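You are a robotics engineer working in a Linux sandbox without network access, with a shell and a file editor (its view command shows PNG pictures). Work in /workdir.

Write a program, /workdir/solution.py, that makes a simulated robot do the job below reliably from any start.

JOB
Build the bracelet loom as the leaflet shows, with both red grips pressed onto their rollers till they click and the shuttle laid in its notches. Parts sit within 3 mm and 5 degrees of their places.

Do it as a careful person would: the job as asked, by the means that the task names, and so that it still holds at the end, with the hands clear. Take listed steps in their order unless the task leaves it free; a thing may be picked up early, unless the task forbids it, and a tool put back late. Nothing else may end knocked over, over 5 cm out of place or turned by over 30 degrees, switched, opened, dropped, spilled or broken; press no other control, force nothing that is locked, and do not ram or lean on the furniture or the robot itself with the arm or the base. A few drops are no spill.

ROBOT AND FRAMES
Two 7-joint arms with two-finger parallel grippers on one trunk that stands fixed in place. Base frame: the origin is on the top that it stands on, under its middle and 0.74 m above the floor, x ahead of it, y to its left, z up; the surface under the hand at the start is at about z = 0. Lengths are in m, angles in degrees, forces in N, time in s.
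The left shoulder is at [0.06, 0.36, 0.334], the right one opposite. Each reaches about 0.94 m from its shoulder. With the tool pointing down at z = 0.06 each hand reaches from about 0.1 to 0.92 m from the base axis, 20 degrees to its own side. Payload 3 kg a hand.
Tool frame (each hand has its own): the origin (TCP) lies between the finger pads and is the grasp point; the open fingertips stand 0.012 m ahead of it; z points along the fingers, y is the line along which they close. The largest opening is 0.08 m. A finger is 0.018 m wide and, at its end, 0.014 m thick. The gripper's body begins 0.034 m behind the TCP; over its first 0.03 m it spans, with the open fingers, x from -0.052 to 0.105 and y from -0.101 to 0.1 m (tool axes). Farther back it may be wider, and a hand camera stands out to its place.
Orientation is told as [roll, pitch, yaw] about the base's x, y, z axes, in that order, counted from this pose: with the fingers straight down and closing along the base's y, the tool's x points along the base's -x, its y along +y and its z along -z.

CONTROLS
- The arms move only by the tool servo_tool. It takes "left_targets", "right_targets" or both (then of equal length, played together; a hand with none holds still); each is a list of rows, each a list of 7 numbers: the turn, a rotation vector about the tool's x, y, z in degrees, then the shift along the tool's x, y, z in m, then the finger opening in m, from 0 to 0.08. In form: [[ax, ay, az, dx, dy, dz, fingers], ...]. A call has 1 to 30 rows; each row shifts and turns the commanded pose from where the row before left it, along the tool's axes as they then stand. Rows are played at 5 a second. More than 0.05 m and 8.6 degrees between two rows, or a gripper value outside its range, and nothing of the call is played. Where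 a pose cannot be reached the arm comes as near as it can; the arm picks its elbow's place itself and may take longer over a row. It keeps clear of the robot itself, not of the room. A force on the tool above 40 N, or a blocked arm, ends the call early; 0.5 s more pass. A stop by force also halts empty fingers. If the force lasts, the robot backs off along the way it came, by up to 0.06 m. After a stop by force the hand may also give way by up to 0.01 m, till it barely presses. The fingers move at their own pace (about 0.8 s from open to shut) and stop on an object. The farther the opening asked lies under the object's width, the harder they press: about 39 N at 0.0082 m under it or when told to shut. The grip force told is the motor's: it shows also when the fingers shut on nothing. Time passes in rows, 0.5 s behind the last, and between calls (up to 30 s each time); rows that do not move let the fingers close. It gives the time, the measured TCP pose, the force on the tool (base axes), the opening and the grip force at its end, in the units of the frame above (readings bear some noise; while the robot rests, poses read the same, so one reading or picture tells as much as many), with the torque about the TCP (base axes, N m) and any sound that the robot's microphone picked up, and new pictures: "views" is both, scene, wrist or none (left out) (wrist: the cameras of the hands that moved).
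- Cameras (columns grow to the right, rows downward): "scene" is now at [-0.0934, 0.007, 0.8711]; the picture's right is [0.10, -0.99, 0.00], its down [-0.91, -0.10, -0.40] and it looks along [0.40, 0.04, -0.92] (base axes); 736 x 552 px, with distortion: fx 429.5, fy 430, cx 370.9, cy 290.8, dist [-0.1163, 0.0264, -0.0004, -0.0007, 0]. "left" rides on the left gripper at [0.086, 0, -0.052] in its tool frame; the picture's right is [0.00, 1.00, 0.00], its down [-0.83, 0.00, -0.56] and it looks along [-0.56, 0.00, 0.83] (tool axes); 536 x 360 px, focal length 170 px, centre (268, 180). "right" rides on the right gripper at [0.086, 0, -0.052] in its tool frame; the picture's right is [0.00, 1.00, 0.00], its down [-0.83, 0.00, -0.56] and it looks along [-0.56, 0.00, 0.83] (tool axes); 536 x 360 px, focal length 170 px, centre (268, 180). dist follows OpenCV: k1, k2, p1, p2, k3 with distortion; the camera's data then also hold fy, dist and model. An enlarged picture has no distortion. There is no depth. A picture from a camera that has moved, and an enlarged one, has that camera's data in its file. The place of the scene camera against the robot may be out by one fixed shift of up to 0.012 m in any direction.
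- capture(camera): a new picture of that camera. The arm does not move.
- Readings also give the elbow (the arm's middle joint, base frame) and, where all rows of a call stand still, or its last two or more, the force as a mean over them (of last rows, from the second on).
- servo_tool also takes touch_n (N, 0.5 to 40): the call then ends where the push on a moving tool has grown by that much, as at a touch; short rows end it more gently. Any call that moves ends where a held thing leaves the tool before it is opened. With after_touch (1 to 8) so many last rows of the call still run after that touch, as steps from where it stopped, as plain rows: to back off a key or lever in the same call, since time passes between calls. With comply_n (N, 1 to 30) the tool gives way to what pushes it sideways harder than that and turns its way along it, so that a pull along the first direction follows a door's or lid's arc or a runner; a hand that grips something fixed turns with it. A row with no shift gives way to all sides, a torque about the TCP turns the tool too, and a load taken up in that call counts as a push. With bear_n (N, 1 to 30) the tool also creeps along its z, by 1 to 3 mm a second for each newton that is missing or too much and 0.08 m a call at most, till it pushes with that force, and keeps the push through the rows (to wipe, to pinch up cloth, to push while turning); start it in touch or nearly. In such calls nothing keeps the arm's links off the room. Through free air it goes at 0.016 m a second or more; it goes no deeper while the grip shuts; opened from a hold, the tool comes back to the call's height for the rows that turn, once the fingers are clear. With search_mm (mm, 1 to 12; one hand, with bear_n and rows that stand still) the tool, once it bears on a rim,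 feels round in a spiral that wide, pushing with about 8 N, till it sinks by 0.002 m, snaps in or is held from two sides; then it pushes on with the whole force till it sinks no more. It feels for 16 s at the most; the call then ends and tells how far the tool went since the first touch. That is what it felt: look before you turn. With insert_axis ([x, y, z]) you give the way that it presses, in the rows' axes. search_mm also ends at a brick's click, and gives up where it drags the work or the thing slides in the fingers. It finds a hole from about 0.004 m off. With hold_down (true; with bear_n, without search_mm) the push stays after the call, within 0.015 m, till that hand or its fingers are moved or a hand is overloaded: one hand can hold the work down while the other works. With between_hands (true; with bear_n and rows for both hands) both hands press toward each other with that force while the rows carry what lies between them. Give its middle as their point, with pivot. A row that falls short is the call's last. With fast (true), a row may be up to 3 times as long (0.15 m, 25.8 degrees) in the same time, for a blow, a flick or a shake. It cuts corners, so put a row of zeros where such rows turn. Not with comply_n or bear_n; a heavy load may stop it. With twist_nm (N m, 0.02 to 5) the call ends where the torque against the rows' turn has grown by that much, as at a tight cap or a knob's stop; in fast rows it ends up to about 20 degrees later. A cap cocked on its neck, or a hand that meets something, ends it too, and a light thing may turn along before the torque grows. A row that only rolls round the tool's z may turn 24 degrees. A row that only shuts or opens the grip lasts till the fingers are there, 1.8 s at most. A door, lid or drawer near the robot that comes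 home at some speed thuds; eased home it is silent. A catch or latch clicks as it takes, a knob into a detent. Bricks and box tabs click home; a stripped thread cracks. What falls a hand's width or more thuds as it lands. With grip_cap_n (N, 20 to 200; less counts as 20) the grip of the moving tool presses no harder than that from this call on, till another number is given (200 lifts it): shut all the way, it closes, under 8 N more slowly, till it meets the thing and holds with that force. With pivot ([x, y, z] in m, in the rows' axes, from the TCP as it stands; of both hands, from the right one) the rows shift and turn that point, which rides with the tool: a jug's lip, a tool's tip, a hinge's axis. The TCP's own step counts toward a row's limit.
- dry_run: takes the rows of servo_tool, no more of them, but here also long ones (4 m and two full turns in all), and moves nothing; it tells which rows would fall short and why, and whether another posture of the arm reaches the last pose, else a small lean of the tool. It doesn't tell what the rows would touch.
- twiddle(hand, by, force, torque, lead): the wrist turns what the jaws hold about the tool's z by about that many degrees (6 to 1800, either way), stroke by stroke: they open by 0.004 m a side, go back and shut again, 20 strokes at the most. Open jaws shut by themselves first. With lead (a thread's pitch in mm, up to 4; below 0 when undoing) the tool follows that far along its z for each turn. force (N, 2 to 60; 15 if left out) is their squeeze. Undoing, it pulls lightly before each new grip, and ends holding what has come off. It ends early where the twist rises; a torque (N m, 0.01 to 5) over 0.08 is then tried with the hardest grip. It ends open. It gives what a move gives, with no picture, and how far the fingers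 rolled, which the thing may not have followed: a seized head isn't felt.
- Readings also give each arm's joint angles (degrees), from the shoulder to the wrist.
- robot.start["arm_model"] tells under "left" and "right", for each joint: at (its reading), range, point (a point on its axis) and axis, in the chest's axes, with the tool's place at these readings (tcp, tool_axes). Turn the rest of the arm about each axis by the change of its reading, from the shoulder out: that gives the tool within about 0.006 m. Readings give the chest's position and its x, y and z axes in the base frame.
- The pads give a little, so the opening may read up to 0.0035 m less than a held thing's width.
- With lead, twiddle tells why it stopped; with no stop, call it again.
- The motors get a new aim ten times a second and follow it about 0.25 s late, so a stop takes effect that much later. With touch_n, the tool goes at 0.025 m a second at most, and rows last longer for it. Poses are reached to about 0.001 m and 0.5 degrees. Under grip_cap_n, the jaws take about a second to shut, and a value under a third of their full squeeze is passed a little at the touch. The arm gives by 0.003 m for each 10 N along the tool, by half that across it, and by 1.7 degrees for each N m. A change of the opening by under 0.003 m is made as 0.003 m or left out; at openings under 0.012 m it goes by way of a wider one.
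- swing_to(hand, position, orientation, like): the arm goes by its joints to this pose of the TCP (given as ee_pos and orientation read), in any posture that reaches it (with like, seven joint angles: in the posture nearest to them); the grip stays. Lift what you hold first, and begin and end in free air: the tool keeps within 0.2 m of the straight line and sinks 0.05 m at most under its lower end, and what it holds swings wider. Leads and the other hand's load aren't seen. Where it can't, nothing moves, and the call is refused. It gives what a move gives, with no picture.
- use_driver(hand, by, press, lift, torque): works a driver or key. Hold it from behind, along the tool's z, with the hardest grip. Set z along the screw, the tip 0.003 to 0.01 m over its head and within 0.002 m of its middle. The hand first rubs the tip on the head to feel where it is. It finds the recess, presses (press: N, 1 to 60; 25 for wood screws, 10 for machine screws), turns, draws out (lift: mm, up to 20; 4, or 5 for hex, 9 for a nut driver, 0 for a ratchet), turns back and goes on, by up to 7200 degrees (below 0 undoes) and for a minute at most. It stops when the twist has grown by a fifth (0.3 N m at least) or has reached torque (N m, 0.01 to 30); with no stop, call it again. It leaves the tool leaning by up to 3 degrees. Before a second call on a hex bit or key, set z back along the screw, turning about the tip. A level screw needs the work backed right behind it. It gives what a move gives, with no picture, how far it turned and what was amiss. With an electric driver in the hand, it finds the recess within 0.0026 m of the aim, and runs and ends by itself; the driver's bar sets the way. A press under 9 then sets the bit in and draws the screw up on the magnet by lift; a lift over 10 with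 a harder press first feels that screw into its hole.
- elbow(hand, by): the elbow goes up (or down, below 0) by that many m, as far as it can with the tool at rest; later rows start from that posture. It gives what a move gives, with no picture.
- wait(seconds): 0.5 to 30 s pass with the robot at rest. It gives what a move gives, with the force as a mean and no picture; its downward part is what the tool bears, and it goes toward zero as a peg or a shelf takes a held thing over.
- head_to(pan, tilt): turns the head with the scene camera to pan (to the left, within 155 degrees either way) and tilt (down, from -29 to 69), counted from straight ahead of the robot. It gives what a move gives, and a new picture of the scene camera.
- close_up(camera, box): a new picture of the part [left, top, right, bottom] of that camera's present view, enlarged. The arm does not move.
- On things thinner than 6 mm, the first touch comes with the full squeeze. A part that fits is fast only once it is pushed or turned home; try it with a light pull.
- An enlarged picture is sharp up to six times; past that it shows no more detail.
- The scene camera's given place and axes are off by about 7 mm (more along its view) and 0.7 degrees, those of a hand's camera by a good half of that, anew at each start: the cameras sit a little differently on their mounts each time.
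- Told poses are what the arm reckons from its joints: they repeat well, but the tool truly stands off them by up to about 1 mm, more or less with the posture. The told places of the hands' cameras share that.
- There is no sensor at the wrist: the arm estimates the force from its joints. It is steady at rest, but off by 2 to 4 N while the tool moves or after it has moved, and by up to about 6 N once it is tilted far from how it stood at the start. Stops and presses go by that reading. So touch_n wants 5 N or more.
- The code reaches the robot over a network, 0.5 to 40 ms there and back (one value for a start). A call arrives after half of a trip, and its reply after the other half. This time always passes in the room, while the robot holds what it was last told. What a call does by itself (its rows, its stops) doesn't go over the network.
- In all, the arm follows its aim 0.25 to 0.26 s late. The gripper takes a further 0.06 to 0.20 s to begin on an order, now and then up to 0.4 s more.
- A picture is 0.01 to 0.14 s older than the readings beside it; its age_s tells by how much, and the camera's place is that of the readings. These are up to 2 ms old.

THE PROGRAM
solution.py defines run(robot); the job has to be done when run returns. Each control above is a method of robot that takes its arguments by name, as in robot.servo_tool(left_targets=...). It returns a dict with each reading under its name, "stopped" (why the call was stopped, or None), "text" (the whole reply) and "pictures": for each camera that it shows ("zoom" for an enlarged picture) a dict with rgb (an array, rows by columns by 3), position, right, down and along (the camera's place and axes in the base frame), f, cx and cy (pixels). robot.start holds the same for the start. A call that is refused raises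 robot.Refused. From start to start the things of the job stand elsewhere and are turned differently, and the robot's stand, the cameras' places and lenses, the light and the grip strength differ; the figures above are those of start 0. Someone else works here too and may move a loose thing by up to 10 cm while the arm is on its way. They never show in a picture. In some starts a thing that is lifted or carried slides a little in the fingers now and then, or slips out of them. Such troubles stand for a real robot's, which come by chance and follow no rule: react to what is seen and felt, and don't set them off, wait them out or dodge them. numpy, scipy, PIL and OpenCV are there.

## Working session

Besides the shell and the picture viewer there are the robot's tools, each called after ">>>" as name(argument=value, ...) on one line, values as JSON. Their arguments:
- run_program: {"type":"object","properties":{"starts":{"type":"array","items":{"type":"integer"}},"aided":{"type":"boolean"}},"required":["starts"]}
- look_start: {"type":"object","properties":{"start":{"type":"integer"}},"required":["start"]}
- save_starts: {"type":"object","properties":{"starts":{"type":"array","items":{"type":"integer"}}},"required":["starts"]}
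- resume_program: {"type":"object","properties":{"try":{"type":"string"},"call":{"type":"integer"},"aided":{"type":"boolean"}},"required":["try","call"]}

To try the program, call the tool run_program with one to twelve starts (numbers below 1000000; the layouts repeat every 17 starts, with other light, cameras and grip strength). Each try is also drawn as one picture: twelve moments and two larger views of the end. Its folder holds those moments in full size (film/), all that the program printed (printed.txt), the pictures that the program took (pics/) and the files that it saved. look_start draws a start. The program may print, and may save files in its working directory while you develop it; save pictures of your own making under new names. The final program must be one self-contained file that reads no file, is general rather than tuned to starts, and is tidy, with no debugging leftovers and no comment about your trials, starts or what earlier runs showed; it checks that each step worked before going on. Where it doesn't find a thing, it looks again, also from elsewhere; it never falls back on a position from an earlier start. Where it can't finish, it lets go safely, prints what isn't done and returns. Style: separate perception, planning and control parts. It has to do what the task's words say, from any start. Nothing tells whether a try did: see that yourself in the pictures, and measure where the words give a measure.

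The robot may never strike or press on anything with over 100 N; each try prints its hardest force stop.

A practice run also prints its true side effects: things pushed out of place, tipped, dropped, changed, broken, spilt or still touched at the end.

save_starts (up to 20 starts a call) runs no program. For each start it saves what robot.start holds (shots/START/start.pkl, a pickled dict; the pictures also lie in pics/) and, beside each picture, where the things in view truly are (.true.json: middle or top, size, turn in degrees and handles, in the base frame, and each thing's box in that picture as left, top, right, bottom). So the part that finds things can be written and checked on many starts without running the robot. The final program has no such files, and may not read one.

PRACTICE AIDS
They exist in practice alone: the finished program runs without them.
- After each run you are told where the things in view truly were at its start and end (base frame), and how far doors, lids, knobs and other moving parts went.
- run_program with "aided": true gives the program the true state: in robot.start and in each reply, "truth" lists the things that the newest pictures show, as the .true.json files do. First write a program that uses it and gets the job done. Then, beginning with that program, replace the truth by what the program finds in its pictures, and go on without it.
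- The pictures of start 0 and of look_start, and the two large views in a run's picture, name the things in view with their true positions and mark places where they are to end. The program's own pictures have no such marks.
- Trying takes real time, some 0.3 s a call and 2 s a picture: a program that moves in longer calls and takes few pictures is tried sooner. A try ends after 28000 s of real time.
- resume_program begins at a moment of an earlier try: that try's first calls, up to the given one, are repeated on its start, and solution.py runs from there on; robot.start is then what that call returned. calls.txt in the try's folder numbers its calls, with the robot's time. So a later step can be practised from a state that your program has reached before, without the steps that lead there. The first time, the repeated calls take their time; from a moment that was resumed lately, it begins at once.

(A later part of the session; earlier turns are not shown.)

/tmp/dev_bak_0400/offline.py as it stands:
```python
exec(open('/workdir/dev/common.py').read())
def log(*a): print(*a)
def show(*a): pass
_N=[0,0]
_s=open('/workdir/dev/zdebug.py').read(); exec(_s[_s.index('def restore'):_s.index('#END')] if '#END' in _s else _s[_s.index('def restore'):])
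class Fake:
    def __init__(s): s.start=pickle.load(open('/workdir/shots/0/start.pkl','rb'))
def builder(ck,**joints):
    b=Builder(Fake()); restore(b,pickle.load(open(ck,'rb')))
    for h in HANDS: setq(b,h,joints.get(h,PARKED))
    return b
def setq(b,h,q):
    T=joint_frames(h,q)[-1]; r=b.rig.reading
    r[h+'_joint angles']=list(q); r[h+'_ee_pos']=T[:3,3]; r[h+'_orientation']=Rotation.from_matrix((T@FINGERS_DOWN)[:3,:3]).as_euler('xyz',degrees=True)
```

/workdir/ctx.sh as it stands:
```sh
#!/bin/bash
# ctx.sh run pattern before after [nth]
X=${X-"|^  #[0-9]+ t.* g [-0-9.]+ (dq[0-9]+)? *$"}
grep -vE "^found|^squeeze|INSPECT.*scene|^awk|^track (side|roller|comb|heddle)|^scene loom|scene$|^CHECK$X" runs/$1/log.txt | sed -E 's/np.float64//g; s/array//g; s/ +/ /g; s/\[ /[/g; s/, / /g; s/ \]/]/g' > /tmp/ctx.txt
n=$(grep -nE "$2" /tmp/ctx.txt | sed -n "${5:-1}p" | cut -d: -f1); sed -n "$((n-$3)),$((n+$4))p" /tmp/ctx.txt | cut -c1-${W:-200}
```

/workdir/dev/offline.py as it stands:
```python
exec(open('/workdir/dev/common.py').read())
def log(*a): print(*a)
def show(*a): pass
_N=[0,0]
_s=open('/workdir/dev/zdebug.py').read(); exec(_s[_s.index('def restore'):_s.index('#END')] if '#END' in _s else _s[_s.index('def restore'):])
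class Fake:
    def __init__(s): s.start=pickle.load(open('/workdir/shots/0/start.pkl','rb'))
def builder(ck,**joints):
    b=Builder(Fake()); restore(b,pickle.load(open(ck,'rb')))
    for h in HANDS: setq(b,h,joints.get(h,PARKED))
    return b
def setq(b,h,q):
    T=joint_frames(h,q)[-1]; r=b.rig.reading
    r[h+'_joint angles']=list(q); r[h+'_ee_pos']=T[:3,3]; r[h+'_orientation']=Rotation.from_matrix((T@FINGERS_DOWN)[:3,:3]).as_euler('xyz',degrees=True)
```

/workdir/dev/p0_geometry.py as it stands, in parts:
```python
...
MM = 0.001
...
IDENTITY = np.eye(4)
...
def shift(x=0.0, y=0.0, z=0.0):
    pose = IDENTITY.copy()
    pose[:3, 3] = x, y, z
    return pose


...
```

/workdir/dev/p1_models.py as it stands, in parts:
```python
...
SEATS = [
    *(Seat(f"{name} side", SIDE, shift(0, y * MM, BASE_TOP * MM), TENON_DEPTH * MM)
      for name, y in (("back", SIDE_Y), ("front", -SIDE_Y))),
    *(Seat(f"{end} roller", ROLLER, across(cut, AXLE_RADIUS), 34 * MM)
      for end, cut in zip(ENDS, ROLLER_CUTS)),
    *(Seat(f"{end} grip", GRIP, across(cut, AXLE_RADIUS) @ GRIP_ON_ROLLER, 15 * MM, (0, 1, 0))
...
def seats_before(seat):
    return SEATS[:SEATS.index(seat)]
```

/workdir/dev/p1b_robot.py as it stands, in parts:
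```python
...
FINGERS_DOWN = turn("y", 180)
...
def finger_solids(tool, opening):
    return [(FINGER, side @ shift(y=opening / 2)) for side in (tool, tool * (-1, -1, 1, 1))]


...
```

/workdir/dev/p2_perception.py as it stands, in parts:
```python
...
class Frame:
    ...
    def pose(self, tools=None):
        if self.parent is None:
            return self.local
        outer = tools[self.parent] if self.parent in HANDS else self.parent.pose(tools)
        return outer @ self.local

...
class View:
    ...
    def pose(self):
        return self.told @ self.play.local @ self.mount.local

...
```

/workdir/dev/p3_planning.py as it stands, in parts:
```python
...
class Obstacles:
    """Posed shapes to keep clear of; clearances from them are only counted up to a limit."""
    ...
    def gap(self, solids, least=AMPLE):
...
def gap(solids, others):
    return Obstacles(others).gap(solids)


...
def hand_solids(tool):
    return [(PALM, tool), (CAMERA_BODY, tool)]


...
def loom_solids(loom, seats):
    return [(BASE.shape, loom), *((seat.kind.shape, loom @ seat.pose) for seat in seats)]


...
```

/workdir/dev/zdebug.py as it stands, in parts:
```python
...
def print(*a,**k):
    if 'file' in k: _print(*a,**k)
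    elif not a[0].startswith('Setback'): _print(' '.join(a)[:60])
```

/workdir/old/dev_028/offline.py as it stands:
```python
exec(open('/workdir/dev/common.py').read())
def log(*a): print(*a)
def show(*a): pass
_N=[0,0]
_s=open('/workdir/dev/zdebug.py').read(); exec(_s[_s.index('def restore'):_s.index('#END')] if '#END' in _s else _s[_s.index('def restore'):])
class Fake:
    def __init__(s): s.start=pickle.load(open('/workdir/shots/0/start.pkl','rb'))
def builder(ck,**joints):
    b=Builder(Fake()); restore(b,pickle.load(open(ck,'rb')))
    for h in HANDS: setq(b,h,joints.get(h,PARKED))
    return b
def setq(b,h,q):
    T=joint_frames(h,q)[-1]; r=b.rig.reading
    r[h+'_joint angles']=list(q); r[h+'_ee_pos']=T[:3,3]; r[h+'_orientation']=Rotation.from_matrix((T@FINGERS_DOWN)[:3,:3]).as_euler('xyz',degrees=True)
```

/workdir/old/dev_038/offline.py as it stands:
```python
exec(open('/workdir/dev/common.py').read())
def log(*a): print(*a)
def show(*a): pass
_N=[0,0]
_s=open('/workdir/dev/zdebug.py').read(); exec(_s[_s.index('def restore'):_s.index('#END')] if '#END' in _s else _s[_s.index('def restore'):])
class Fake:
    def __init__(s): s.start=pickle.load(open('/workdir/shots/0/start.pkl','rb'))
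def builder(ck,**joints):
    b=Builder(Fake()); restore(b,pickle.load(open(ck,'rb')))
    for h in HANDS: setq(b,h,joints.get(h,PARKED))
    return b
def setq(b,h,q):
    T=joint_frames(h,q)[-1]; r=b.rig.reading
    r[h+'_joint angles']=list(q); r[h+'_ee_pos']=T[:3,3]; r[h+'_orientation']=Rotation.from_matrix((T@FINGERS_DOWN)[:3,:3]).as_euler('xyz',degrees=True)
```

```bash
cd /workdir && cat > /tmp/t36.py <<'EOF'
exec(open('/workdir/dev/offline.py').read())
seat=SEATS[-1]; O=Obstacles(loom_solids(IDENTITY,seats_before(seat)))
for x in (0,20,45,62):
  for z in (6,7,8,9,10):
    T=seat.pose@shift(x*MM,0,z*MM)@FINGERS_DOWN
    print(x,z,[round(O.gap(finger_solids(T,o*MM))*1000,1) for o in (23,28,31,34,39)],round(O.gap(hand_solids(T))*1000,1))
EOF
python /tmp/t36.py; X="" W=230 ./ctx.sh 041_start109 "===== shuttle right 3.9" 10 32 1 | grep -vE "^loom|view|^scene seats" | tail -24; X="" W=230 ./ctx.sh 041_start102 "===== clear shuttle" 0 28 1 | grep -vE "^loom|view|^scene seats" | tail -14
```

```text
0 6 [np.float64(1.5), np.float64(0.0), np.float64(-1.2), np.float64(-1.5), np.float64(-2.8)] 13.5
0 7 [np.float64(2.5), np.float64(0.6), np.float64(-0.6), np.float64(-1.9), np.float64(-2.7)] 14.5
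0 8 [np.float64(3.2), np.float64(1.2), np.float64(-0.1), np.float64(-1.3), np.float64(-3.4)] 15.5
0 9 [np.float64(3.8), np.float64(1.7), np.float64(0.5), np.float64(-0.7), np.float64(-2.8)] 16.5
0 10 [np.float64(4.4), np.float64(2.0), np.float64(1.1), np.float64(-0.2), np.float64(-2.2)] 17.5
20 6 [np.float64(1.5), np.float64(0.0), np.float64(-1.2), np.float64(-1.5), np.float64(-2.8)] 13.5
20 7 [np.float64(2.5), np.float64(0.6), np.float64(-0.6), np.float64(-1.9), np.float64(-2.7)] 14.5
20 8 [np.float64(3.2), np.float64(1.2), np.float64(-0.1), np.float64(-1.3), np.float64(-3.4)] 15.5
20 9 [np.float64(3.8), np.float64(1.7), np.float64(0.5), np.float64(-0.7), np.float64(-2.8)] 16.5
20 10 [np.float64(4.4), np.float64(2.0), np.float64(1.1), np.float64(-0.2), np.float64(-2.2)] 17.5
45 6 [np.float64(-5.2), np.float64(-5.2), np.float64(-5.2), np.float64(-5.2), np.float64(-5.3)] 13.5
45 7 [np.float64(-5.2), np.float64(-5.2), np.float64(-5.2), np.float64(-5.2), np.float64(-5.3)] 14.5
45 8 [np.float64(-5.2), np.float64(-5.2), np.float64(-5.2), np.float64(-5.2), np.float64(-5.3)] 15.5
45 9 [np.float64(-5.2), np.float64(-5.2), np.float64(-5.2), np.float64(-5.2), np.float64(-5.3)] 16.5
45 10 [np.float64(-5.2), np.float64(-5.2), np.float64(-5.2), np.float64(-5.2), np.float64(-5.3)] 17.5
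62 6 [np.float64(2.0), np.float64(2.0), np.float64(2.0), np.float64(2.0), np.float64(2.0)] 13.5
62 7 [np.float64(2.0), np.float64(2.0), np.float64(2.0), np.float64(2.0), np.float64(2.0)] 14.5
62 8 [np.float64(2.0), np.float64(2.0), np.float64(2.0), np.float64(2.0), np.float64(2.0)] 15.5
62 9 [np.float64(2.0), np.float64(2.0), np.float64(2.0), np.float64(2.0), np.float64(2.0)] 16.5
62 10 [np.float64(2.0), np.float64(2.0), np.float64(2.0), np.float64(2.0), np.float64(2.0)] 17.5
 #529 t732.8 swing_to right 0 [0.3361 0.1312 0.1912] [3.9 8.4 154.6] F [-0.5 0.6 -0.1] M [-0.1 -0.14 0.1] g 0.0476 dq0 
 #530 t734.6 swing_to right 0 [0.2811 0.3258 0.086] [0.3 0.0 177.8] F [-0.3 0.9 0.1] M [-0.06 0.01 0.01] g 0.0476 dq1 
confirm shuttle 0.74 [-0.47 -0.77 0. 0. 0. -0.17]
 #533 t737.8 servo_tool right 4 [0.2801 0.3247 0.0502] [0.0 -0.1 177.8] F [1.5 0.9 1.0] M [-0.1 0.13 0.09] g 0.0476 
confirm shuttle 0.73 [-0.35 0.09 0. 0. 0. -0.09]
 #535 t739.0 servo_tool right 3 [0.2802 0.3245 0.0486] [0.0 -0.1 177.8] F [1.1 1.0 0.3] M [-0.14 0.1 0.12] g 0.0476 
 #536 t740.8 servo_tool right 2 {'touch_n': 7} [0.2798 0.3253 0.016] [0.0 -0.1 177.8] F [0.3 1.0 2.6] M [-0.23 0.1 0.05] g 0.0476 
 #537 t742.0 servo_tool right 3 [0.28 0.3252 0.0162] [0.0 -0.1 177.8] F [0.2 1.0 2.6] M [-0.22 0.08 0.05] g 0.0476 
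 #538 t743.3 servo_tool right 2 [0.28 0.3251 0.0158] [0.0 -0.1 177.8] F [0.2 0.2 1.1] M [-0.14 0.06 0.06] g 0.0221 
 #539 t744.2 servo_tool right 2 [0.28 0.325 0.0158] [0.0 -0.1 177.8] F [0.2 0.2 1.1] M [-0.13 0.06 0.05] g 0.0221 
 #540 t745.5 servo_tool right 1 {'touch_n': 14} [0.2803 0.3247 0.0356] [0.0 -0.1 177.8] F [1.9 0.2 0.1] M [-0.09 0.33 0.05] g 0.0221 
 #541 t747.0 servo_tool right 5 [0.2802 0.3241 0.0859] [0.2 0.2 178.1] F [0.3 -2.6 -1.0] M [-0.04 -0.05 0.18] g 0.0221 
track shuttle (0.11 ([-0.61 -0.06 -0.68 0.  0.  -0.])) (0.7 ([-4.25 -0.22 2.99 -1.9  19.13 0.02])) (0.7 ([-4.24 -0.21 2.98 -1.97 19.07 -0.04]))
SLID
deliver shuttle right (1.0 'lean' 19 '')
 #543 t749.6 swing_to right 0 [0.312 0.2423 0.1529] [2.9 -8.0 -175.9] F [-0.3 0.0 -0.2] M [-0.01 0.07 0.01] g 0.0221 dq0 
 #544 t751.0 swing_to right 0 [0.359 0.1201 0.1523] [-2.0 -19.3 -172.5] F [1.4 0.4 0.0] M [-0.19 0.12 0.09] g 0.0221 dq0 
 #545 t753.4 swing_to left 0 [0.2926 0.2736 0.313] [0.1 -19.8 -89.9] F [-0.4 -0.5 -0.1] M [-0.06 -0.02 0.08] g 0.0795 dq5 
track shuttle (0.31 ([3.18 -1.06 -0.13 0.05 1.47 0.38])) (0.85 ([2.21 0.83 -2.4  2.46 5.73 -0.]))
SLID
SETBACK the shuttle has slid in the fingers or its place has moved 
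 #550 t757.8 servo_tool right 1 {'touch_n': 14} [0.3591 0.1202 0.1596] [-2.1 -19.3 -172.5] F [-0.1 1.3 -1.3] M [-0.21 0.11 0.1] g 0.0221 
 #551 t760.2 swing_to left 0 [0.4189 0.4357 0.4131] [-0.1 0.0 -32.7] F [-1.9 -3.3 -1.5] M [0.4 -0.16 0.1] g 0.0795 dq1 
 #552 t763.3 swing_to right 0 [0.4183 -0.4367 0.4136] [0.1 0.0 33.0] F [-0.8 -0.2 0.1] M [0.03 -0.1 0.07] g 0.0221 dq0 
 #77 t135.6 servo_tool right 2 [0.1244 0.1726 0.0187] [0.0 -14.7 142.7] F [0.0 0.9 1.1] M [-0.11 -0.11 0.17] g 0.0219 
 #78 t136.5 servo_tool right 2 [0.1244 0.1726 0.0187] [0.0 -14.7 142.7] F [-0.1 0.9 1.0] M [-0.11 -0.11 0.17] g 0.0219 
 #79 t137.8 servo_tool right 1 {'touch_n': 14} [0.1244 0.1723 0.0381] [0.0 -14.7 142.7] F [-0.2 -0.4 0.0] M [-0.07 0.0 -0.09] g 0.0219 
 #80 t139.3 servo_tool right 5 [0.1242 0.1725 0.0886] [0.2 -15.1 142.6] F [1.2 -1.2 1.4] M [0.08 0.04 0.09] g 0.0219 
track shuttle (0.68 ([0.  -0.32 -0.82 -0.01 -0.34 -0.09])) (0.73 ([3.31 0.09 -3.7  1.93 0.17 0.06])) (0.74 ([3.32 0.09 -3.7  1.93 0.17 0.06]))
deliver shuttle right (5.4 'lean' 14 'stage')
 #82 t142.3 swing_to right 0 [0.2093 0.1531 0.1289] [1.3 -9.5 103.2] F [-0.2 -0.3 1.0] M [-0.03 0.1 -0.06] g 0.0219 dq1 
 #83 t145.0 swing_to right 0 [0.2366 0.1966 0.0887] [0.1 -14.4 45.0] F [-2.2 -0.2 1.3] M [-0.13 -0.13 0.03] g 0.0219 dq1 
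track shuttle (0.14 ([0.67 -0.22 1.08 0.01 0.25 0.03])) (0.61 ([-15.56 -2.1  5.11 -1.69 6.95 0.2])) (0.67 ([-3.21 -1.65 -4.18 -2.15 11.44 0.03]))
SLID
SETBACK the shuttle has slid in the fingers or its place has moved 
 #87 t150.6 servo_tool right 3 {'touch_n': 14} [0.2363 0.1964 0.1602] [0.0 -14.4 45.1] F [-1.6 -0.9 -0.2] M [0.0 -0.13 -0.16] g 0.0219 
 #88 t152.3 swing_to right 0 [0.3183 0.0482 0.2509] [-10.0 -12.0 42.6] F [-1.2 0.7 -1.2] M [-0.1 -0.09 -0.01] g 0.0219 dq1 
 #89 t154.8 swing_to right 0 [0.4182 -0.4363 0.414] [0.0 -0.1 32.9] F [2.5 -0.2 0.3] M [-0.03 0.3 0.05] g 0.0219 dq1 
```

```bash
cd /workdir && ls dev runs | head -120 && wc -l dev/p*.py && cat mk.sh final.py
```

```text
dev:
ck.py
common.py
e1.py
e10.py
e11.py
e2.py
e3.py
e4.py
e5.py
e6.py
e7.py
e8.py
e9.py
lib0.py
lint.py
long.py
offline.py
p0_geometry.py
p1_models.py
p1b_robot.py
p2_perception.py
p2b_world.py
p3_planning.py
p4_control.py
p5_job.py
replay.py
sub.py
t_awk.py
t_bias.py
t_bias2.py
t_bias3.py
t_cal.py
t_cal2.py
t_cal3.py
t_cases.py
t_col2.py
t_colour.py
t_dark.py
t_guard.py
t_hunt.py
t_id.py
t_leaf.py
t_map.py
t_plan.py
t_rect.py
t_scene.py
t_search.py
t_shut.py
t_var.py
t_var2.py
t_walk.py
t_why.py
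zdebug.py
zdrop.py
zfoot.py
zhead.py
zmix.py
zplates.py
zroll.py

runs:
002_start8
003_start0
004_start0
005_start0
006_start0
007_start18
007_start20
007_start21
007_start25
007_start26
007_start29
007_start30
007_start31
008_start20
009_start20
010_start20
011_start20
012_start0
012_start1
012_start2
012_start3
012_start5
012_start8
013_start20
014_start20
015_start20
016_start20
017_start20
018_start20
019_start20
020_start20
021_start0
021_start1
021_start14
021_start2
021_start4
021_start5
021_start7
021_start9
022_start2
023_start2
024_start14
025_start0
025_start10
025_start12
025_start13
025_start14
025_start4
025_start6
025_start8
025_start9
026_start1
026_start11
026_start15
026_start16
026_start2
026_start3
026_start5
   189 dev/p0_geometry.py
   212 dev/p1_models.py
   102 dev/p1b_robot.py
   494 dev/p2_perception.py
   267 dev/p2b_world.py
   727 dev/p3_planning.py
   714 dev/p4_control.py
   272 dev/p5_job.py
  2977 total
#!/bin/bash
# mk.sh [extra files]: dev build
cd /workdir; cat $(python -c "import glob;print(' '.join(sorted(glob.glob('dev/p[0-9]*.py'))))") "$@" > solution.py; python -c "import ast;ast.parse(open('solution.py').read())"; wc -l solution.py
import glob,re,ast
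src=''.join(open(p).read() for p in sorted(glob.glob('/workdir/dev/p[0-9]*.py')))
out=[l for l in src.split('\n') if not re.match(r'\s*(if views: )?(log|show|checkpoint)\(',l)]
s='\n'.join(out); ast.parse(s); open('/workdir/solution.py','w').write(s)
print(len(out),'lines; >110:',sum(len(l)>110 for l in out),'>100:',sum(len(l)>100 for l in out))
```

```bash
cd /workdir && cat dev/p4*.py
```

```text
# ======================================================================================
# Control
# ======================================================================================

# The length of a row in free air, and how near to its seat a part has to sink.
STRIDE, HOME = 0.03, 1.8 * MM
# Forces in newtons: what counts as a touch, and the most that a grip is pressed with.
TOUCH, FIRMEST = 7, 30
# Agreements between a model and the pictures.
CONVINCING, LIKELY = 0.45, 0.33
# Where to look for what is not found: places on the table, and pans and tilts of the head.
SEARCH_PLACES = ((0.3, -0.5), (0.15, -0.15), (0.42, -0.2), (0.15, 0.15), (0.42, 0.2), (0.3, 0.5))
HEAD_TURNS = ((0, 65), (15, 60), (-15, 60))


class Rig:
    """The robot's controls in terms of poses, with its latest readings."""

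    def __init__(self, robot):
        self.robot, self.reading = robot, robot.start
        self.aims = {hand: self.tool(hand) for hand in HANDS}
        self.clicks = 0
        self.finger_aims = {hand: min(WIDEST, self.opening(hand)) for hand in HANDS}

    def tool(self, hand):
        rotation = Rotation.from_euler("xyz", self.reading[f"{hand}_orientation"], degrees=True)
        return make_pose(rotation.as_matrix(), self.reading[f"{hand}_ee_pos"]) @ FINGERS_DOWN

    def joints(self, hand):
        return np.array(self.reading[f"{hand}_joint angles"])

    def opening(self, hand):
        return self.reading[f"{hand}_finger_gap"]

    def force(self, hand):
        return np.array(self.reading[f"{hand}_force"])

    def downward(self, hand):
        """Straight down, in a tool's axes."""
        return (-self.aims[hand][2, :3]).tolist()

    def state(self):
        return RobotState(*({hand: read(hand) for hand in HANDS}
                            for read in (self.joints, self.tool, self.opening)))

    def _call(self, control, **arguments):
        try:
            reply = getattr(self.robot, control)(**arguments)
        except self.robot.Refused as refusal:
            raise Setback(f"{control} was refused: {refusal}") from refusal
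        if "left_ee_pos" in reply:
            self.reading = reply
        self.clicks += any(word in str(reply.get("heard")) for word in ("snap", "click"))
        return reply

    def picture(self, camera, window=None):
        if window is None:
            return self._call("capture", camera=camera)["pictures"][camera]
        return self._call("close_up", camera=camera, box=window)["pictures"]["zoom"]

    def turn_head(self, pan, tilt):
        return self._call("head_to", pan=pan, tilt=tilt)["pictures"]["scene"]

    def rest(self):
        self._call("wait", seconds=0.5)

    def _rows(self, hand, poses):
        twists = [to_twist(inverse(a) @ b) for a, b in zip([self.aims[hand], *poses], poses)]
        return [np.r_[np.degrees(twist[3:]), twist[:3], self.finger_aims[hand]].tolist()
                for twist in twists]

    def _steps(self, hand, poses, stride):
        steps = []
        for start, end in itertools.pairwise([self.aims[hand], *poses]):
            distance, angle = separation(start, end)
            count = 1 + int(max(distance / stride, angle / 7))
            steps += [between(start, end, (k + 1) / count) for k in range(count)]
        return steps

    def play(self, hand, *poses, stride=STRIDE, **options):
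        """Moves a tool in straight lines through poses; returns why it stopped early, if it did."""
        steps = self._steps(hand, poses, stride)
        for first in range(0, len(steps), 30):
            rows = {f"{hand}_targets": self._rows(hand, steps[first:first + 30])}
            stopped = self._call("servo_tool", **rows, **options)["stopped"]
            strayed = separation(self.tool(hand), steps[first:first + 30][-1])[0] > 0.012
            if stopped or strayed or "bear_n" in options:
                self.aims[hand] = self.tool(hand)
            else:
                self.aims[hand] = steps[first:first + 30][-1]
            if stopped or strayed and "bear_n" not in options:
                return stopped or "out of reach"
        return None

    def move_by(self, hand, offset, **options):
        """Shifts a tool in a straight line; returns why it stopped early, if it did."""
        return self.play(hand, moved(self.aims[hand], offset), **options)

    def nudge(self, offsets, count=1):
        """Shifts both tools at once in a number of rows and lets them come to rest."""
        rows = {}
        for hand, offset in offsets.items():
            shares = ramp(np.arange(1, count + 3), 0, count)
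            steps = [moved(self.aims[hand], offset * share) for share in shares]
            rows[f"{hand}_targets"], self.aims[hand] = self._rows(hand, steps), steps[-1]
        stopped = self._call("servo_tool", **rows)["stopped"]
        if stopped:
            self.aims = self.state().tools
        return stopped

    def glide(self, hand, *poses, **options):
        """Moves through free air."""
        stopped = self.play(hand, *poses, **options)
        if stopped:
            raise Snag(f"the {hand} hand was stopped: {stopped}")

    def settle(self, hand, pose):
        """Brings a tool to rest at a pose in free air, as exactly as the joints allow."""
        self.glide(hand, pose, pose, pose)
        for _ in range(2):
            distance, angle = separation(self.tool(hand), pose)
            if distance < 1.0 * MM and angle < 0.6:
                break
            self.aims[hand] = between(self.aims[hand], self.tool(hand), 0.6)
            self.glide(hand, pose, pose)

    def fingers(self, hand, opening):
        """Opens or shuts the fingers and waits until they stand still."""
        if opening == self.finger_aims[hand]:
            return
        self.finger_aims[hand] = opening
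        for _ in range(3):
            before = self.opening(hand)
            self.play(hand, self.aims[hand], self.aims[hand])
            if min(abs(self.opening(hand) - width) for width in (before, opening)) < 0.5 * MM:
                return

    def swing(self, hand, joints):
        """Turns the joints evenly to a posture; if that is refused, leads the tool the same way."""
        tool = tool_at(hand, joints)
        angles = Rotation.from_matrix((tool @ FINGERS_DOWN)[:3, :3]).as_euler("xyz", degrees=True)
        try:
            reply = self._call("swing_to", hand=hand, position=tool[:3, 3].tolist(),
                               orientation=angles.tolist(), like=joints.tolist())
        except Setback:
            count = int(np.abs(joints - self.joints(hand)).max() / 6) + 3
            way = np.linspace(self.joints(hand), joints, count)[1:]
            self.glide(hand, *(tool_at(hand, step) for step in way))
            return
        self.aims[hand] = self.tool(hand) if reply["stopped"] else tool
        if reply["stopped"]:
            raise Snag(f"the {hand} arm was stopped: {reply['stopped']}")


class Arms:
    """Moves the arms about without touching anything."""

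    def __init__(self, rig, world):
        self.rig, self.world = rig, world

    def things(self, hand, *without):
        tools = self.rig.state().tools
        return [(body.shape, body.pose(tools))
                for body in self.world.bodies(self.world.held(hand), *without)]

    def room(self, hand, *without, other_joints=None):
        """The room of an arm, with the other arm where it is now unless its joints are given."""
        other = OTHER[hand]
        other_joints = self.rig.joints(other) if other_joints is None else other_joints
        return Room(hand, self.things(hand, *without), other_joints, self.rig.opening(other))

    def rooms(self, *without):
        """The room of each arm while the other one is parked."""
        return rooms_among(self.world.solids(*without), self.world.snags)

    def _way(self, hand, joints, other_joints, effort):
        rig, part = self.rig, self.world.held(hand)
        if np.abs(rig.joints(hand) - joints).max() < (8 if joints is PARKED else 0.5):
            return []
        load = [(part.shape, self.world.in_hand(hand))] if part else []
        room = self.room(hand, other_joints=other_joints)
        return room.path(rig.joints(hand), joints, rig.opening(hand), load, effort)

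    def _swings(self, goals):
        """Swings that bring the arms to their goals one by one, in either order; or None."""
        for effort, order in itertools.product((1, 2, 3), itertools.permutations(goals)):
            joints, swings = dict(self.rig.state().joints), []
            for hand in order:
                way = self._way(hand, goals[hand], joints[OTHER[hand]], effort)
                if way is None:
                    break
                joints[hand] = goals[hand]
                swings += [(hand, stop) for stop in way]
            else:
                return swings
        return None

    def travel(self, goals):
        """Brings one arm or both to their postures."""
        swings = self._swings(goals)
        if swings is None and any(joints is not PARKED for joints in goals.values()):
            self.park()
            swings = self._swings(goals)
        if swings is None:
            raise Snag("the arms have no clear way")
        for hand, joints in swings:
            self.rig.swing(hand, joints)

    def send(self, hand, joints):
        """Brings one arm to a posture, with the other one out of its way."""
        self.travel({OTHER[hand]: PARKED, hand: joints})

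    def park(self):
        self.travel({hand: PARKED for hand in HANDS})

    def rise(self, hand, height, **options):
        tool = self.rig.aims[hand]
        if tool[2, 3] < height:
            self.rig.move_by(hand, (height - tool[2, 3]) * UP, **options)


class Lookout:
    """Takes pictures and keeps the world up to date with them."""

    def __init__(self, rig, arms, world):
        self.rig, self.arms, self.world = rig, arms, world
        self.pictures = dict(rig.reading["pictures"])
        self.casts, self.head_turns = {}, itertools.cycle(HEAD_TURNS)
        self.mounts = {camera: Correction() for camera in self.pictures}

    def view(self, camera, points=None):
        """A new picture, enlarged round some points if they are given."""
        window, state, mount = None, self.rig.state(), self.mounts[camera]
        if points is not None:
            pose = told_pose(self.pictures[camera], camera, state) @ mount.local
            window = window_round(self.pictures[camera], apply(inverse(pose), points))
        picture = self.rig.picture(camera, window)
        if camera not in self.casts:
            self.casts[camera] = table_chroma(picture["rgb"])
        return View(picture, camera, mount, self.casts[camera], state)

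    def views_of(self, points, asides, hands=HANDS):
        """Pictures of some points from each hand's camera, from one side for each aside."""
        views = []
        for hand in hands:
            for joints in plan_looks(self.arms.rooms()[hand], points.mean(axis=0), asides):
                if not self.world.held(hand):
                    self.arms.send(hand, joints)
                    self.rig.rest()
                    views.append(self.view(hand, points))
        return views

    def turn_head(self):
        """Gives the scene camera another view of the table."""
        self.pictures["scene"], self.casts = self.rig.turn_head(*next(self.head_turns)), {}

    def calibrate(self):
        """Finds the base, and from its edges how each camera sits on its mount."""
        world, scene = self.world, self.view("scene")
        for mount in self.mounts.values():
            mount.local = IDENTITY
        hits = ColourSearch(scene, BASE, []).candidates()
        if not hits:
            raise Setback("the base is not in view")
        world.furniture = [find_leaflet(scene), Body(UNSURVEYED, IDENTITY)]
        base = Body(BASE.shape, hits[0][1])
        around = padded(BASE.shape, base.local, 0.035)
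        views = self.views_of(around, (-0.12, 0.12, 0))
        self.arms.park()
        spreads = {base: RIGHT_ON_TABLE, **{self.mounts[h]: HAND_MOUNT for h in HANDS}}
        fit(views, [base], spreads, reaches=(30 * MM, *COARSE, *FINE[:2]))
        fit(views, [base], {**spreads, **{view.play: ARM_PLAY for view in views}})
        scene = self.view("scene", around)
        slack = int(0.045 * scene.scale(around[0]))
        _, seen = ColourSearch(scene, BASE, []).slide(base.local, slack)
        scene.mount.local = inverse(scene.told) @ moved(scene.pose(), (base.local - seen)[:3, 3])
        fit([scene], [base], {scene.mount: SCENE_MOUNT})
        scores = [agreement([view], [base]) for view in views + [scene]]
        log("cal", np.array(scores), tw(base.local), {c: tw(m.local) for c, m in self.mounts.items()})
        if len(views) < 4 or min(scores) < CONVINCING:
            raise Setback("the cameras do not agree on the base")
        world.base, world.furniture = base, [find_leaflet(self.view("scene"))]

    def anchor_scene_camera(self):
        """Trues the scene camera on the outermost parts, as the hands' cameras have them."""
        world, anchors = self.world, [self.world.base]
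        self.take_stock()
        for hand, outermost in zip(HANDS, (max, min)) if world.loose() else ():
            part = outermost(world.loose(), key=lambda part: part.local[1, 3])
            if self.views_of(padded(part.shape, part.local, 0.02), (0,), [hand]):
                self.confirm(part, hand)
                anchors.append(part)
        self.arms.park()
        views = [self.view("scene", padded(body.shape, body.local, 0.02)) for body in anchors]
        spreads = {self.mounts["scene"]: SCENE_MOUNT} | dict.fromkeys(anchors, (0.3,) * 6)
        fit(views, anchors, spreads, world.bodies(), COARSE[1:] + FINE)
        log("anchored", tw(self.mounts["scene"].local), agreement(views, anchors, world.bodies()))

    def find_loom(self):
        """Makes sure of where the loom stands; returns a view of it."""
        world, known = self.world, self.world.base.local

        def trial(pose, reaches):
            view, world.base.local = self.view("scene", padded(BASE.shape, pose, 0.06)), pose
            return world.fit_loom([view], reaches), world.base.local, view

        trials = [trial(known, FINE)]
        if trials[0][0] < 0.7:
            search = ColourSearch(self.view("scene"), BASE, world.loose())
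            for _, pose in search.candidates(0.2)[:1]:
                trials += [trial(pose @ twin, COARSE + FINE) for twin in BASE.twins]
        score, pose, view = max(trials, key=lambda found: found[0] + 0.1 * (found is trials[0]))
        log("scene loom", [round(float(t[0]), 2) for t in trials], tw(inverse(known) @ pose))
        world.base.local = levelled(pose if score > CONVINCING else known)
        return view

    def inspect(self, part, views=()):
        """Checks that a part is in its seat, in doubt from more sides; if not, it is loose."""
        world, seat = self.world, part.seat
        score, pose = world.fit_seated(views, part) if views else (0, None)
< truncated lines 323-437 >
...("the loom is not seen where it was")
        return views


class Hands:
    """What the hands do with the parts."""

    def __init__(self, rig, arms, eyes, world):
        self.rig, self.arms, self.eyes, self.world = rig, arms, eyes, world

    def is_empty(self, hand):
        return self.rig.opening(hand) < 2.5 * MM

    @contextlib.contextmanager
    def _working_at(self, stations):
        """Notes the stations if the work there meets a snag, unless a part has slipped out."""
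        try:
            yield
        except Snag:
            if not any(self.world.held(hand) and self.is_empty(hand) for hand in HANDS):
                self.world.snags += [(hand, station.tool) for hand, station in stations.items()]
            raise

    def _close_on(self, hand, tool, width):
        """Goes the last stretch to a tool pose and shuts the fingers on something of a width."""
        rig = self.rig
        if not rig.play(hand, tool, touch_n=TOUCH):
            rig.settle(hand, tool)
        elif separation(rig.tool(hand), tool)[0] > 1.5 * MM:
            raise Snag(f"the {hand} hand touched something on its way in")
        miss = to_twist(inverse(tool) @ rig.tool(hand)) * (1, 0, 1, 0, 1, 0)
        rig.fingers(hand, 0)
        if abs(rig.opening(hand) + MM - width) > 3.5 * MM:
            raise Snag(f"the {hand} fingers did not close on the part")
        return tool @ from_twist(miss)

    def _release(self, hand, station):
        rig = self.rig
        rig.fingers(hand, station.opening)
        way_up = [station.lane.above(rig.aims[hand], height) for height in (0.014, HOVER)]
        rig.glide(hand, *way_up, stride=0.015)

    def take(self, part, hold):
        """Looks at a loose part from above, grips it and lifts it."""
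        rig, hand, grasp, lane = self.rig, hold.hand, hold.grasp, hold.station.lane
        with self._working_at({hand: hold.station}):
            rig.fingers(hand, hold.station.opening)
            self.arms.send(hand, hold.station.hover_joints)
            rig.rest()
            for height in (0.035, 0.033):
                self.eyes.confirm(part, hand)
                distance, angle = separation(part.local @ grasp.pose, hold.station.tool)
                if distance > 7 * MM or angle > 7:
                    raise Setback(f"the {part.kind.name} has been moved")
                rig.settle(hand, lane.above(part.local @ grasp.pose, height))
            tool = self._close_on(hand, part.local @ grasp.pose, grasp.width)
            aim = rig.aims[hand]
            if rig.play(hand, lane.above(aim, 0.02), touch_n=2 * TOUCH):
                rig.play(hand, aim, touch_n=TOUCH)
                raise Snag(f"the {part.kind.name} does not come along")
            self.world.grab(hand, part, inverse(tool) @ part.local, grasp.width)
            rig.glide(hand, lane.above(aim, HOVER), stride=0.012)

    def drag(self, part, plan):
        """Bears on a part with shut fingertips and draws it along; it has to be found again."""
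        rig, hand, start = self.rig, plan.hand, moved(plan.station.tool, -plan.stroke)
        with self._working_at({hand: plan.station}):
            rig.fingers(hand, 0)
            self.arms.send(hand, plan.station.hover_joints)
            rig.glide(hand, moved(start, 0.02 * UP))
            self.world.forget(part)
            rig.play(hand, moved(start, -0.012 * UP), stride=2 * MM, touch_n=TOUCH)
            rig.move_by(hand, plan.stroke, stride=4 * MM, bear_n=TOUCH,
                        insert_axis=rig.downward(hand), touch_n=3 * TOUCH)
            rig.glide(hand, moved(rig.aims[hand], HOVER * UP), stride=0.015)

    def put_down(self, hand, station, pose):
        """Lays the held part on the table at a pose."""
        rig = self.rig
        with self._working_at({hand: station}):
            self.arms.send(hand, station.hover_joints)
            rig.rest()
            self.eyes.measure_hold(hand)
            part = self.world.held(hand)
            tool = self._tool_for(hand, pose, station)
            rig.glide(hand, station.lane.above(tool, 0.015))
            rig.settle(hand, moved(tool, 0.008 * UP))
            rig.move_by(hand, -0.016 * UP, stride=MM, touch_n=TOUCH)
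            log("put", tw(inverse(tool) @ rig.tool(hand)))
            self.world.lay(part, pose)
            self._release(hand, station)

    def let_go(self, hand):
        """Lays whatever a hand holds on a free spot of the table, by touch alone."""
        rig, part = self.rig, self.world.held(hand)
        joints = plan_let_go(self.arms.rooms()[hand], part.shape.radius)
        if joints is None:
            raise Setback(f"there is no room to put the {part.kind.name} down")
        self.arms.send(hand, joints)
        rig.move_by(hand, -rig.aims[hand][2, 3] * UP, stride=3 * MM, touch_n=TOUCH)
        self.world.forget(part)
        rig.fingers(hand, WIDEST)
        rig.glide(hand, moved(rig.aims[hand], HOVER * UP), stride=0.015)

    def hand_over(self, giver, plan):
        """Passes the held part to the other hand; the giver only lets go once that has it."""
        rig, world, taker, part = self.rig, self.world, OTHER[giver], self.world.held(giver)
        planned = world.in_hand(giver) @ plan.grasp.pose
        rig.fingers(taker, min(WIDEST, plan.grasp.width + HANDOVER_SPARE))
        self.arms.travel(plan.postures)
        rig.rest()
        seen = self.eyes.measure_hold(giver)
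        if not seen or separation(planned, world.in_hand(giver) @ plan.grasp.pose)[0] > 4 * MM:
            raise Setback(f"the {part.kind.name} has slid in the fingers")
        pose, leaver = part.pose(rig.state().tools), taker
        try:
            tool = self._close_on(taker, pose @ plan.grasp.pose, plan.grasp.width)
            world.grab(taker, part, inverse(tool) @ pose, plan.grasp.width)
            leaver = giver
        finally:
            if rig.finger_aims[leaver] == 0:
                rig.fingers(leaver, min(WIDEST, rig.opening(leaver) + HANDOVER_SPARE))
            rig.play(leaver, rig.aims[leaver] @ shift(z=-HANDOVER_STROKE), stride=0.012)

    def _tool_for(self, hand, pose, station):
        """The tool pose that puts the held part at a pose, if that is near the planned one."""
        in_hand, kind = self.world.in_hand(hand), self.world.held(hand).kind
        tool = nearest_twin(kind, pose, station.tool @ in_hand) @ inverse(in_hand)
        distance, angle = separation(tool, station.tool)
        if distance > 7 * MM or angle > 4:
            raise Setback(f"the {kind.name} has slid in the fingers or its place has moved")
        return tool

    def _watcher(self, hand, seat, station):
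        """A posture in which the other hand's camera watches the work, else the parked one."""
        loom = self.world.base.local
        rooms = [self.arms.room(OTHER[hand], self.world.held(hand), other_joints=joints)
                 for joints in (station.joints, station.hover_joints)]
        outside = -seat.depth * seat.way_in(loom)
        points = apply(loom @ seat.pose, seat.kind.shape.probes) + outside
        joints = plan_watch(rooms, points, moved(station.tool, outside))
        return PARKED if joints is None else joints

    def _poise(self, hand, seat, station, cameras):
        """Lines the held part up just outside its seat; returns the tool's pose once it is in."""
        rig, world, part = self.rig, self.world, self.world.held(hand)
        for clearance in (0.012, 0.003, 0.002):
            poses = world.base.local @ seat.pose, part.pose(rig.state().tools)
            points = np.vstack([padded(part.shape, pose, 0.03) for pose in poses])
            if not self.eyes.measure_hold(hand, self.eyes.measure_loom(cameras, points)):
                raise Setback(f"the {part.kind.name} is not seen in the hand")
            tool = self._tool_for(hand, world.base.local @ seat.pose, station)
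            outside = moved(tool, -(seat.depth + clearance) * seat.way_in(world.base.local))
            if separation(rig.aims[hand], outside)[0] > 5 * MM:
                rig.glide(hand, outside, touch_n=1.5 * TOUCH)
            rig.settle(hand, outside)
        return tool

    def _feel_in(self, hand, tool):
        """Lowers the held part until it bears, feeling for the way in; True if it got home."""
        rig = self.rig

        def left():
            return rig.tool(hand)[2, 3] - tool[2, 3]

        for _ in range(3):
            before = left()
            rig.move_by(hand, -(before + 3.5 * MM) * UP, stride=2 * MM, touch_n=TOUCH)
            log("felt", round(left() * 1000, 2), tw(inverse(tool) @ rig.tool(hand)))
            if left() > HOME and not self.is_empty(hand):
                rig.play(hand, rig.aims[hand], rig.aims[hand], bear_n=10, search_mm=3,
                         insert_axis=rig.downward(hand))
                log("searched", round(left() * 1000, 2), tw(inverse(tool) @ rig.tool(hand)))
            if left() < HOME or left() > before - MM or self.is_empty(hand):
                break
        return left() < HOME

    def _slip_on(self, hand, seat, tool, cameras):
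        """Slides a held grip onto its axle; True if it went on rather than shoved the loom."""
        rig, world, loom = self.rig, self.world, self.world.base.local
        direction = seat.way_in(loom)
        stroke = (tool - rig.tool(hand))[:3, 3] @ direction - 1.5 * MM
        rig.move_by(hand, stroke * direction, stride=2 * MM, touch_n=TOUCH)
        self.eyes.measure_loom(cameras, padded(GRIP.shape, loom @ seat.pose, 0.05))
        miss = world.held(hand).pose(rig.state().tools) - world.base.local @ seat.pose
        log("slipped", miss[:3, 3] @ loom[:3, :3] * 1000)
        return np.linalg.norm(miss[:3, 3]) < seat.depth / 2

    def insert(self, hand, seat, station):
        """Puts the held part into a seat, lets go of it and checks that it sits there."""
        rig, world, part = self.rig, self.world, self.world.held(hand)
        watcher, is_in = self._watcher(hand, seat, station), False
        cameras = [hand] if watcher is PARKED else [hand, OTHER[hand]]
        with self._working_at({hand: station}):
            rig.fingers(OTHER[hand], WIDEST)
            self.arms.travel({hand: station.hover_joints, OTHER[hand]: watcher})
            rig.rest()
            tool = self._poise(hand, seat, station, cameras)
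            outside = moved(rig.aims[hand], -0.01 * seat.way_in(world.base.local))
            try:
                is_in = (self._slip_on(hand, seat, tool, cameras) if seat.kind is GRIP
                         else self._feel_in(hand, tool))
            finally:
                if not is_in:
                    rig.play(hand, outside, touch_n=2 * TOUCH)
            if not is_in:
                raise Snag(f"the {seat.name} does not go in")
        world.lay(part, world.base.local @ seat.pose)
        self._release(hand, station)
        rig.rest()
        views = self.eyes.measure_loom(cameras, padded(part.shape, part.pose(), 0.03))
        self.eyes.inspect(part, views)

    def squeeze(self, grip, plan):
        """Presses a grip home with one hand while the other bears against the axle's far end."""
        rig, world, loom, ready = self.rig, self.world, self.world.base.local, {}
        roller = padded(ROLLER.shape, loom @ grip.seat.pose @ inverse(GRIP_ON_ROLLER), 0.05)
        with self._working_at(plan.stations):
            for hand in HANDS:
                rig.fingers(hand, 0)
            self.arms.travel({hand: plan.stations[hand].hover_joints for hand in HANDS})
            rig.rest()
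            for hand, station in plan.stations.items():
                self.eyes.measure_loom([hand, OTHER[hand]], roller)
                ready[hand] = world.base.local @ inverse(loom) @ station.tool
            for hand in HANDS:
                rig.glide(hand, moved(ready[hand], 0.05 * UP), ready[hand], touch_n=TOUCH)
                rig.settle(hand, ready[hand])
            heard, force = self._press_together(ready, plan.directions)
            # A grip that clicked before it was lost from sight and found again cannot click twice.
            grip.clicked = heard or (force > FIRMEST and grip.seat in world.clicked_seats)
            rig.nudge({hand: HOVER * UP for hand in HANDS}, 5)
            world.lay(grip, world.base.local @ grip.seat.pose)
            if not grip.clicked:
                raise Snag(f"the {grip.seat.name} did not click")
            world.clicked_seats.add(grip.seat)

    def _press_together(self, starts, directions):
        """Closes both hands in evenly until there is a click, and draws them back.

        Returns whether the click came, and the force that was reached.
        """
        rig = self.rig
        clicks, aims, stride = rig.clicks, dict(rig.aims), STAND_OFF - MM
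        for _ in range(25):
            gone = {hand: (rig.tool(hand) - starts[hand])[:3, 3] for hand in HANDS}
            closed = np.mean([gone[hand] @ directions[hand] for hand in HANDS])
            stopped = rig.nudge({hand: stride * direction + 0.5 * (closed * direction - gone[hand])
                                 for hand, direction in directions.items()})
            force, stride = -np.mean([rig.force(hand) @ directions[hand] for hand in HANDS]), MM
            log("squeeze", round(closed * 1000, 1), round(force, 1), [(gone[h] @ self.world.base.local[:3, :3] * 1000).round(1).tolist() for h in HANDS])
            if rig.clicks > clicks or stopped or force > FIRMEST:
                break
        rig.nudge({hand: (aims[hand] - rig.aims[hand])[:3, 3] + closed * direction
                   for hand, direction in directions.items()}, 5)
        rig.nudge({hand: (aims[hand] - rig.aims[hand])[:3, 3] for hand in HANDS}, 3)
        return rig.clicks > clicks, float(force)

    def slide_loom(self, side, route, end):
        """Takes the loom by a side and slides it over the table to a pose."""
        rig, world, hold = self.rig, self.world, route.first
        hand, held_at = hold.hand, side.local @ hold.grasp.pose
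        with self._working_at({hand: hold.station}):
            rig.fingers(hand, hold.station.opening)
            self.arms.send(hand, hold.station.hover_joints)
            rig.rest()
            self.eyes.measure_loom([hand])
            rig.glide(hand, moved(world.base.local @ held_at, 0.04 * UP))
            self._close_on(hand, world.base.local @ held_at, hold.grasp.width)
            start, before = levelled(world.base.local), rig.tool(hand)
            steps = [moved(between(start, end, share) @ inverse(start) @ rig.aims[hand], MM * UP)
                     for share in np.linspace(0, 1, 25)]
            stopped = rig.play(hand, *steps, touch_n=3 * TOUCH)
            rig.move_by(hand, -4 * MM * UP, stride=MM, touch_n=TOUCH)
            world.base.local = levelled(rig.tool(hand) @ inverse(before) @ start)
            self._release(hand, route.place)
            if stopped:
                raise Snag("the loom does not slide")
```

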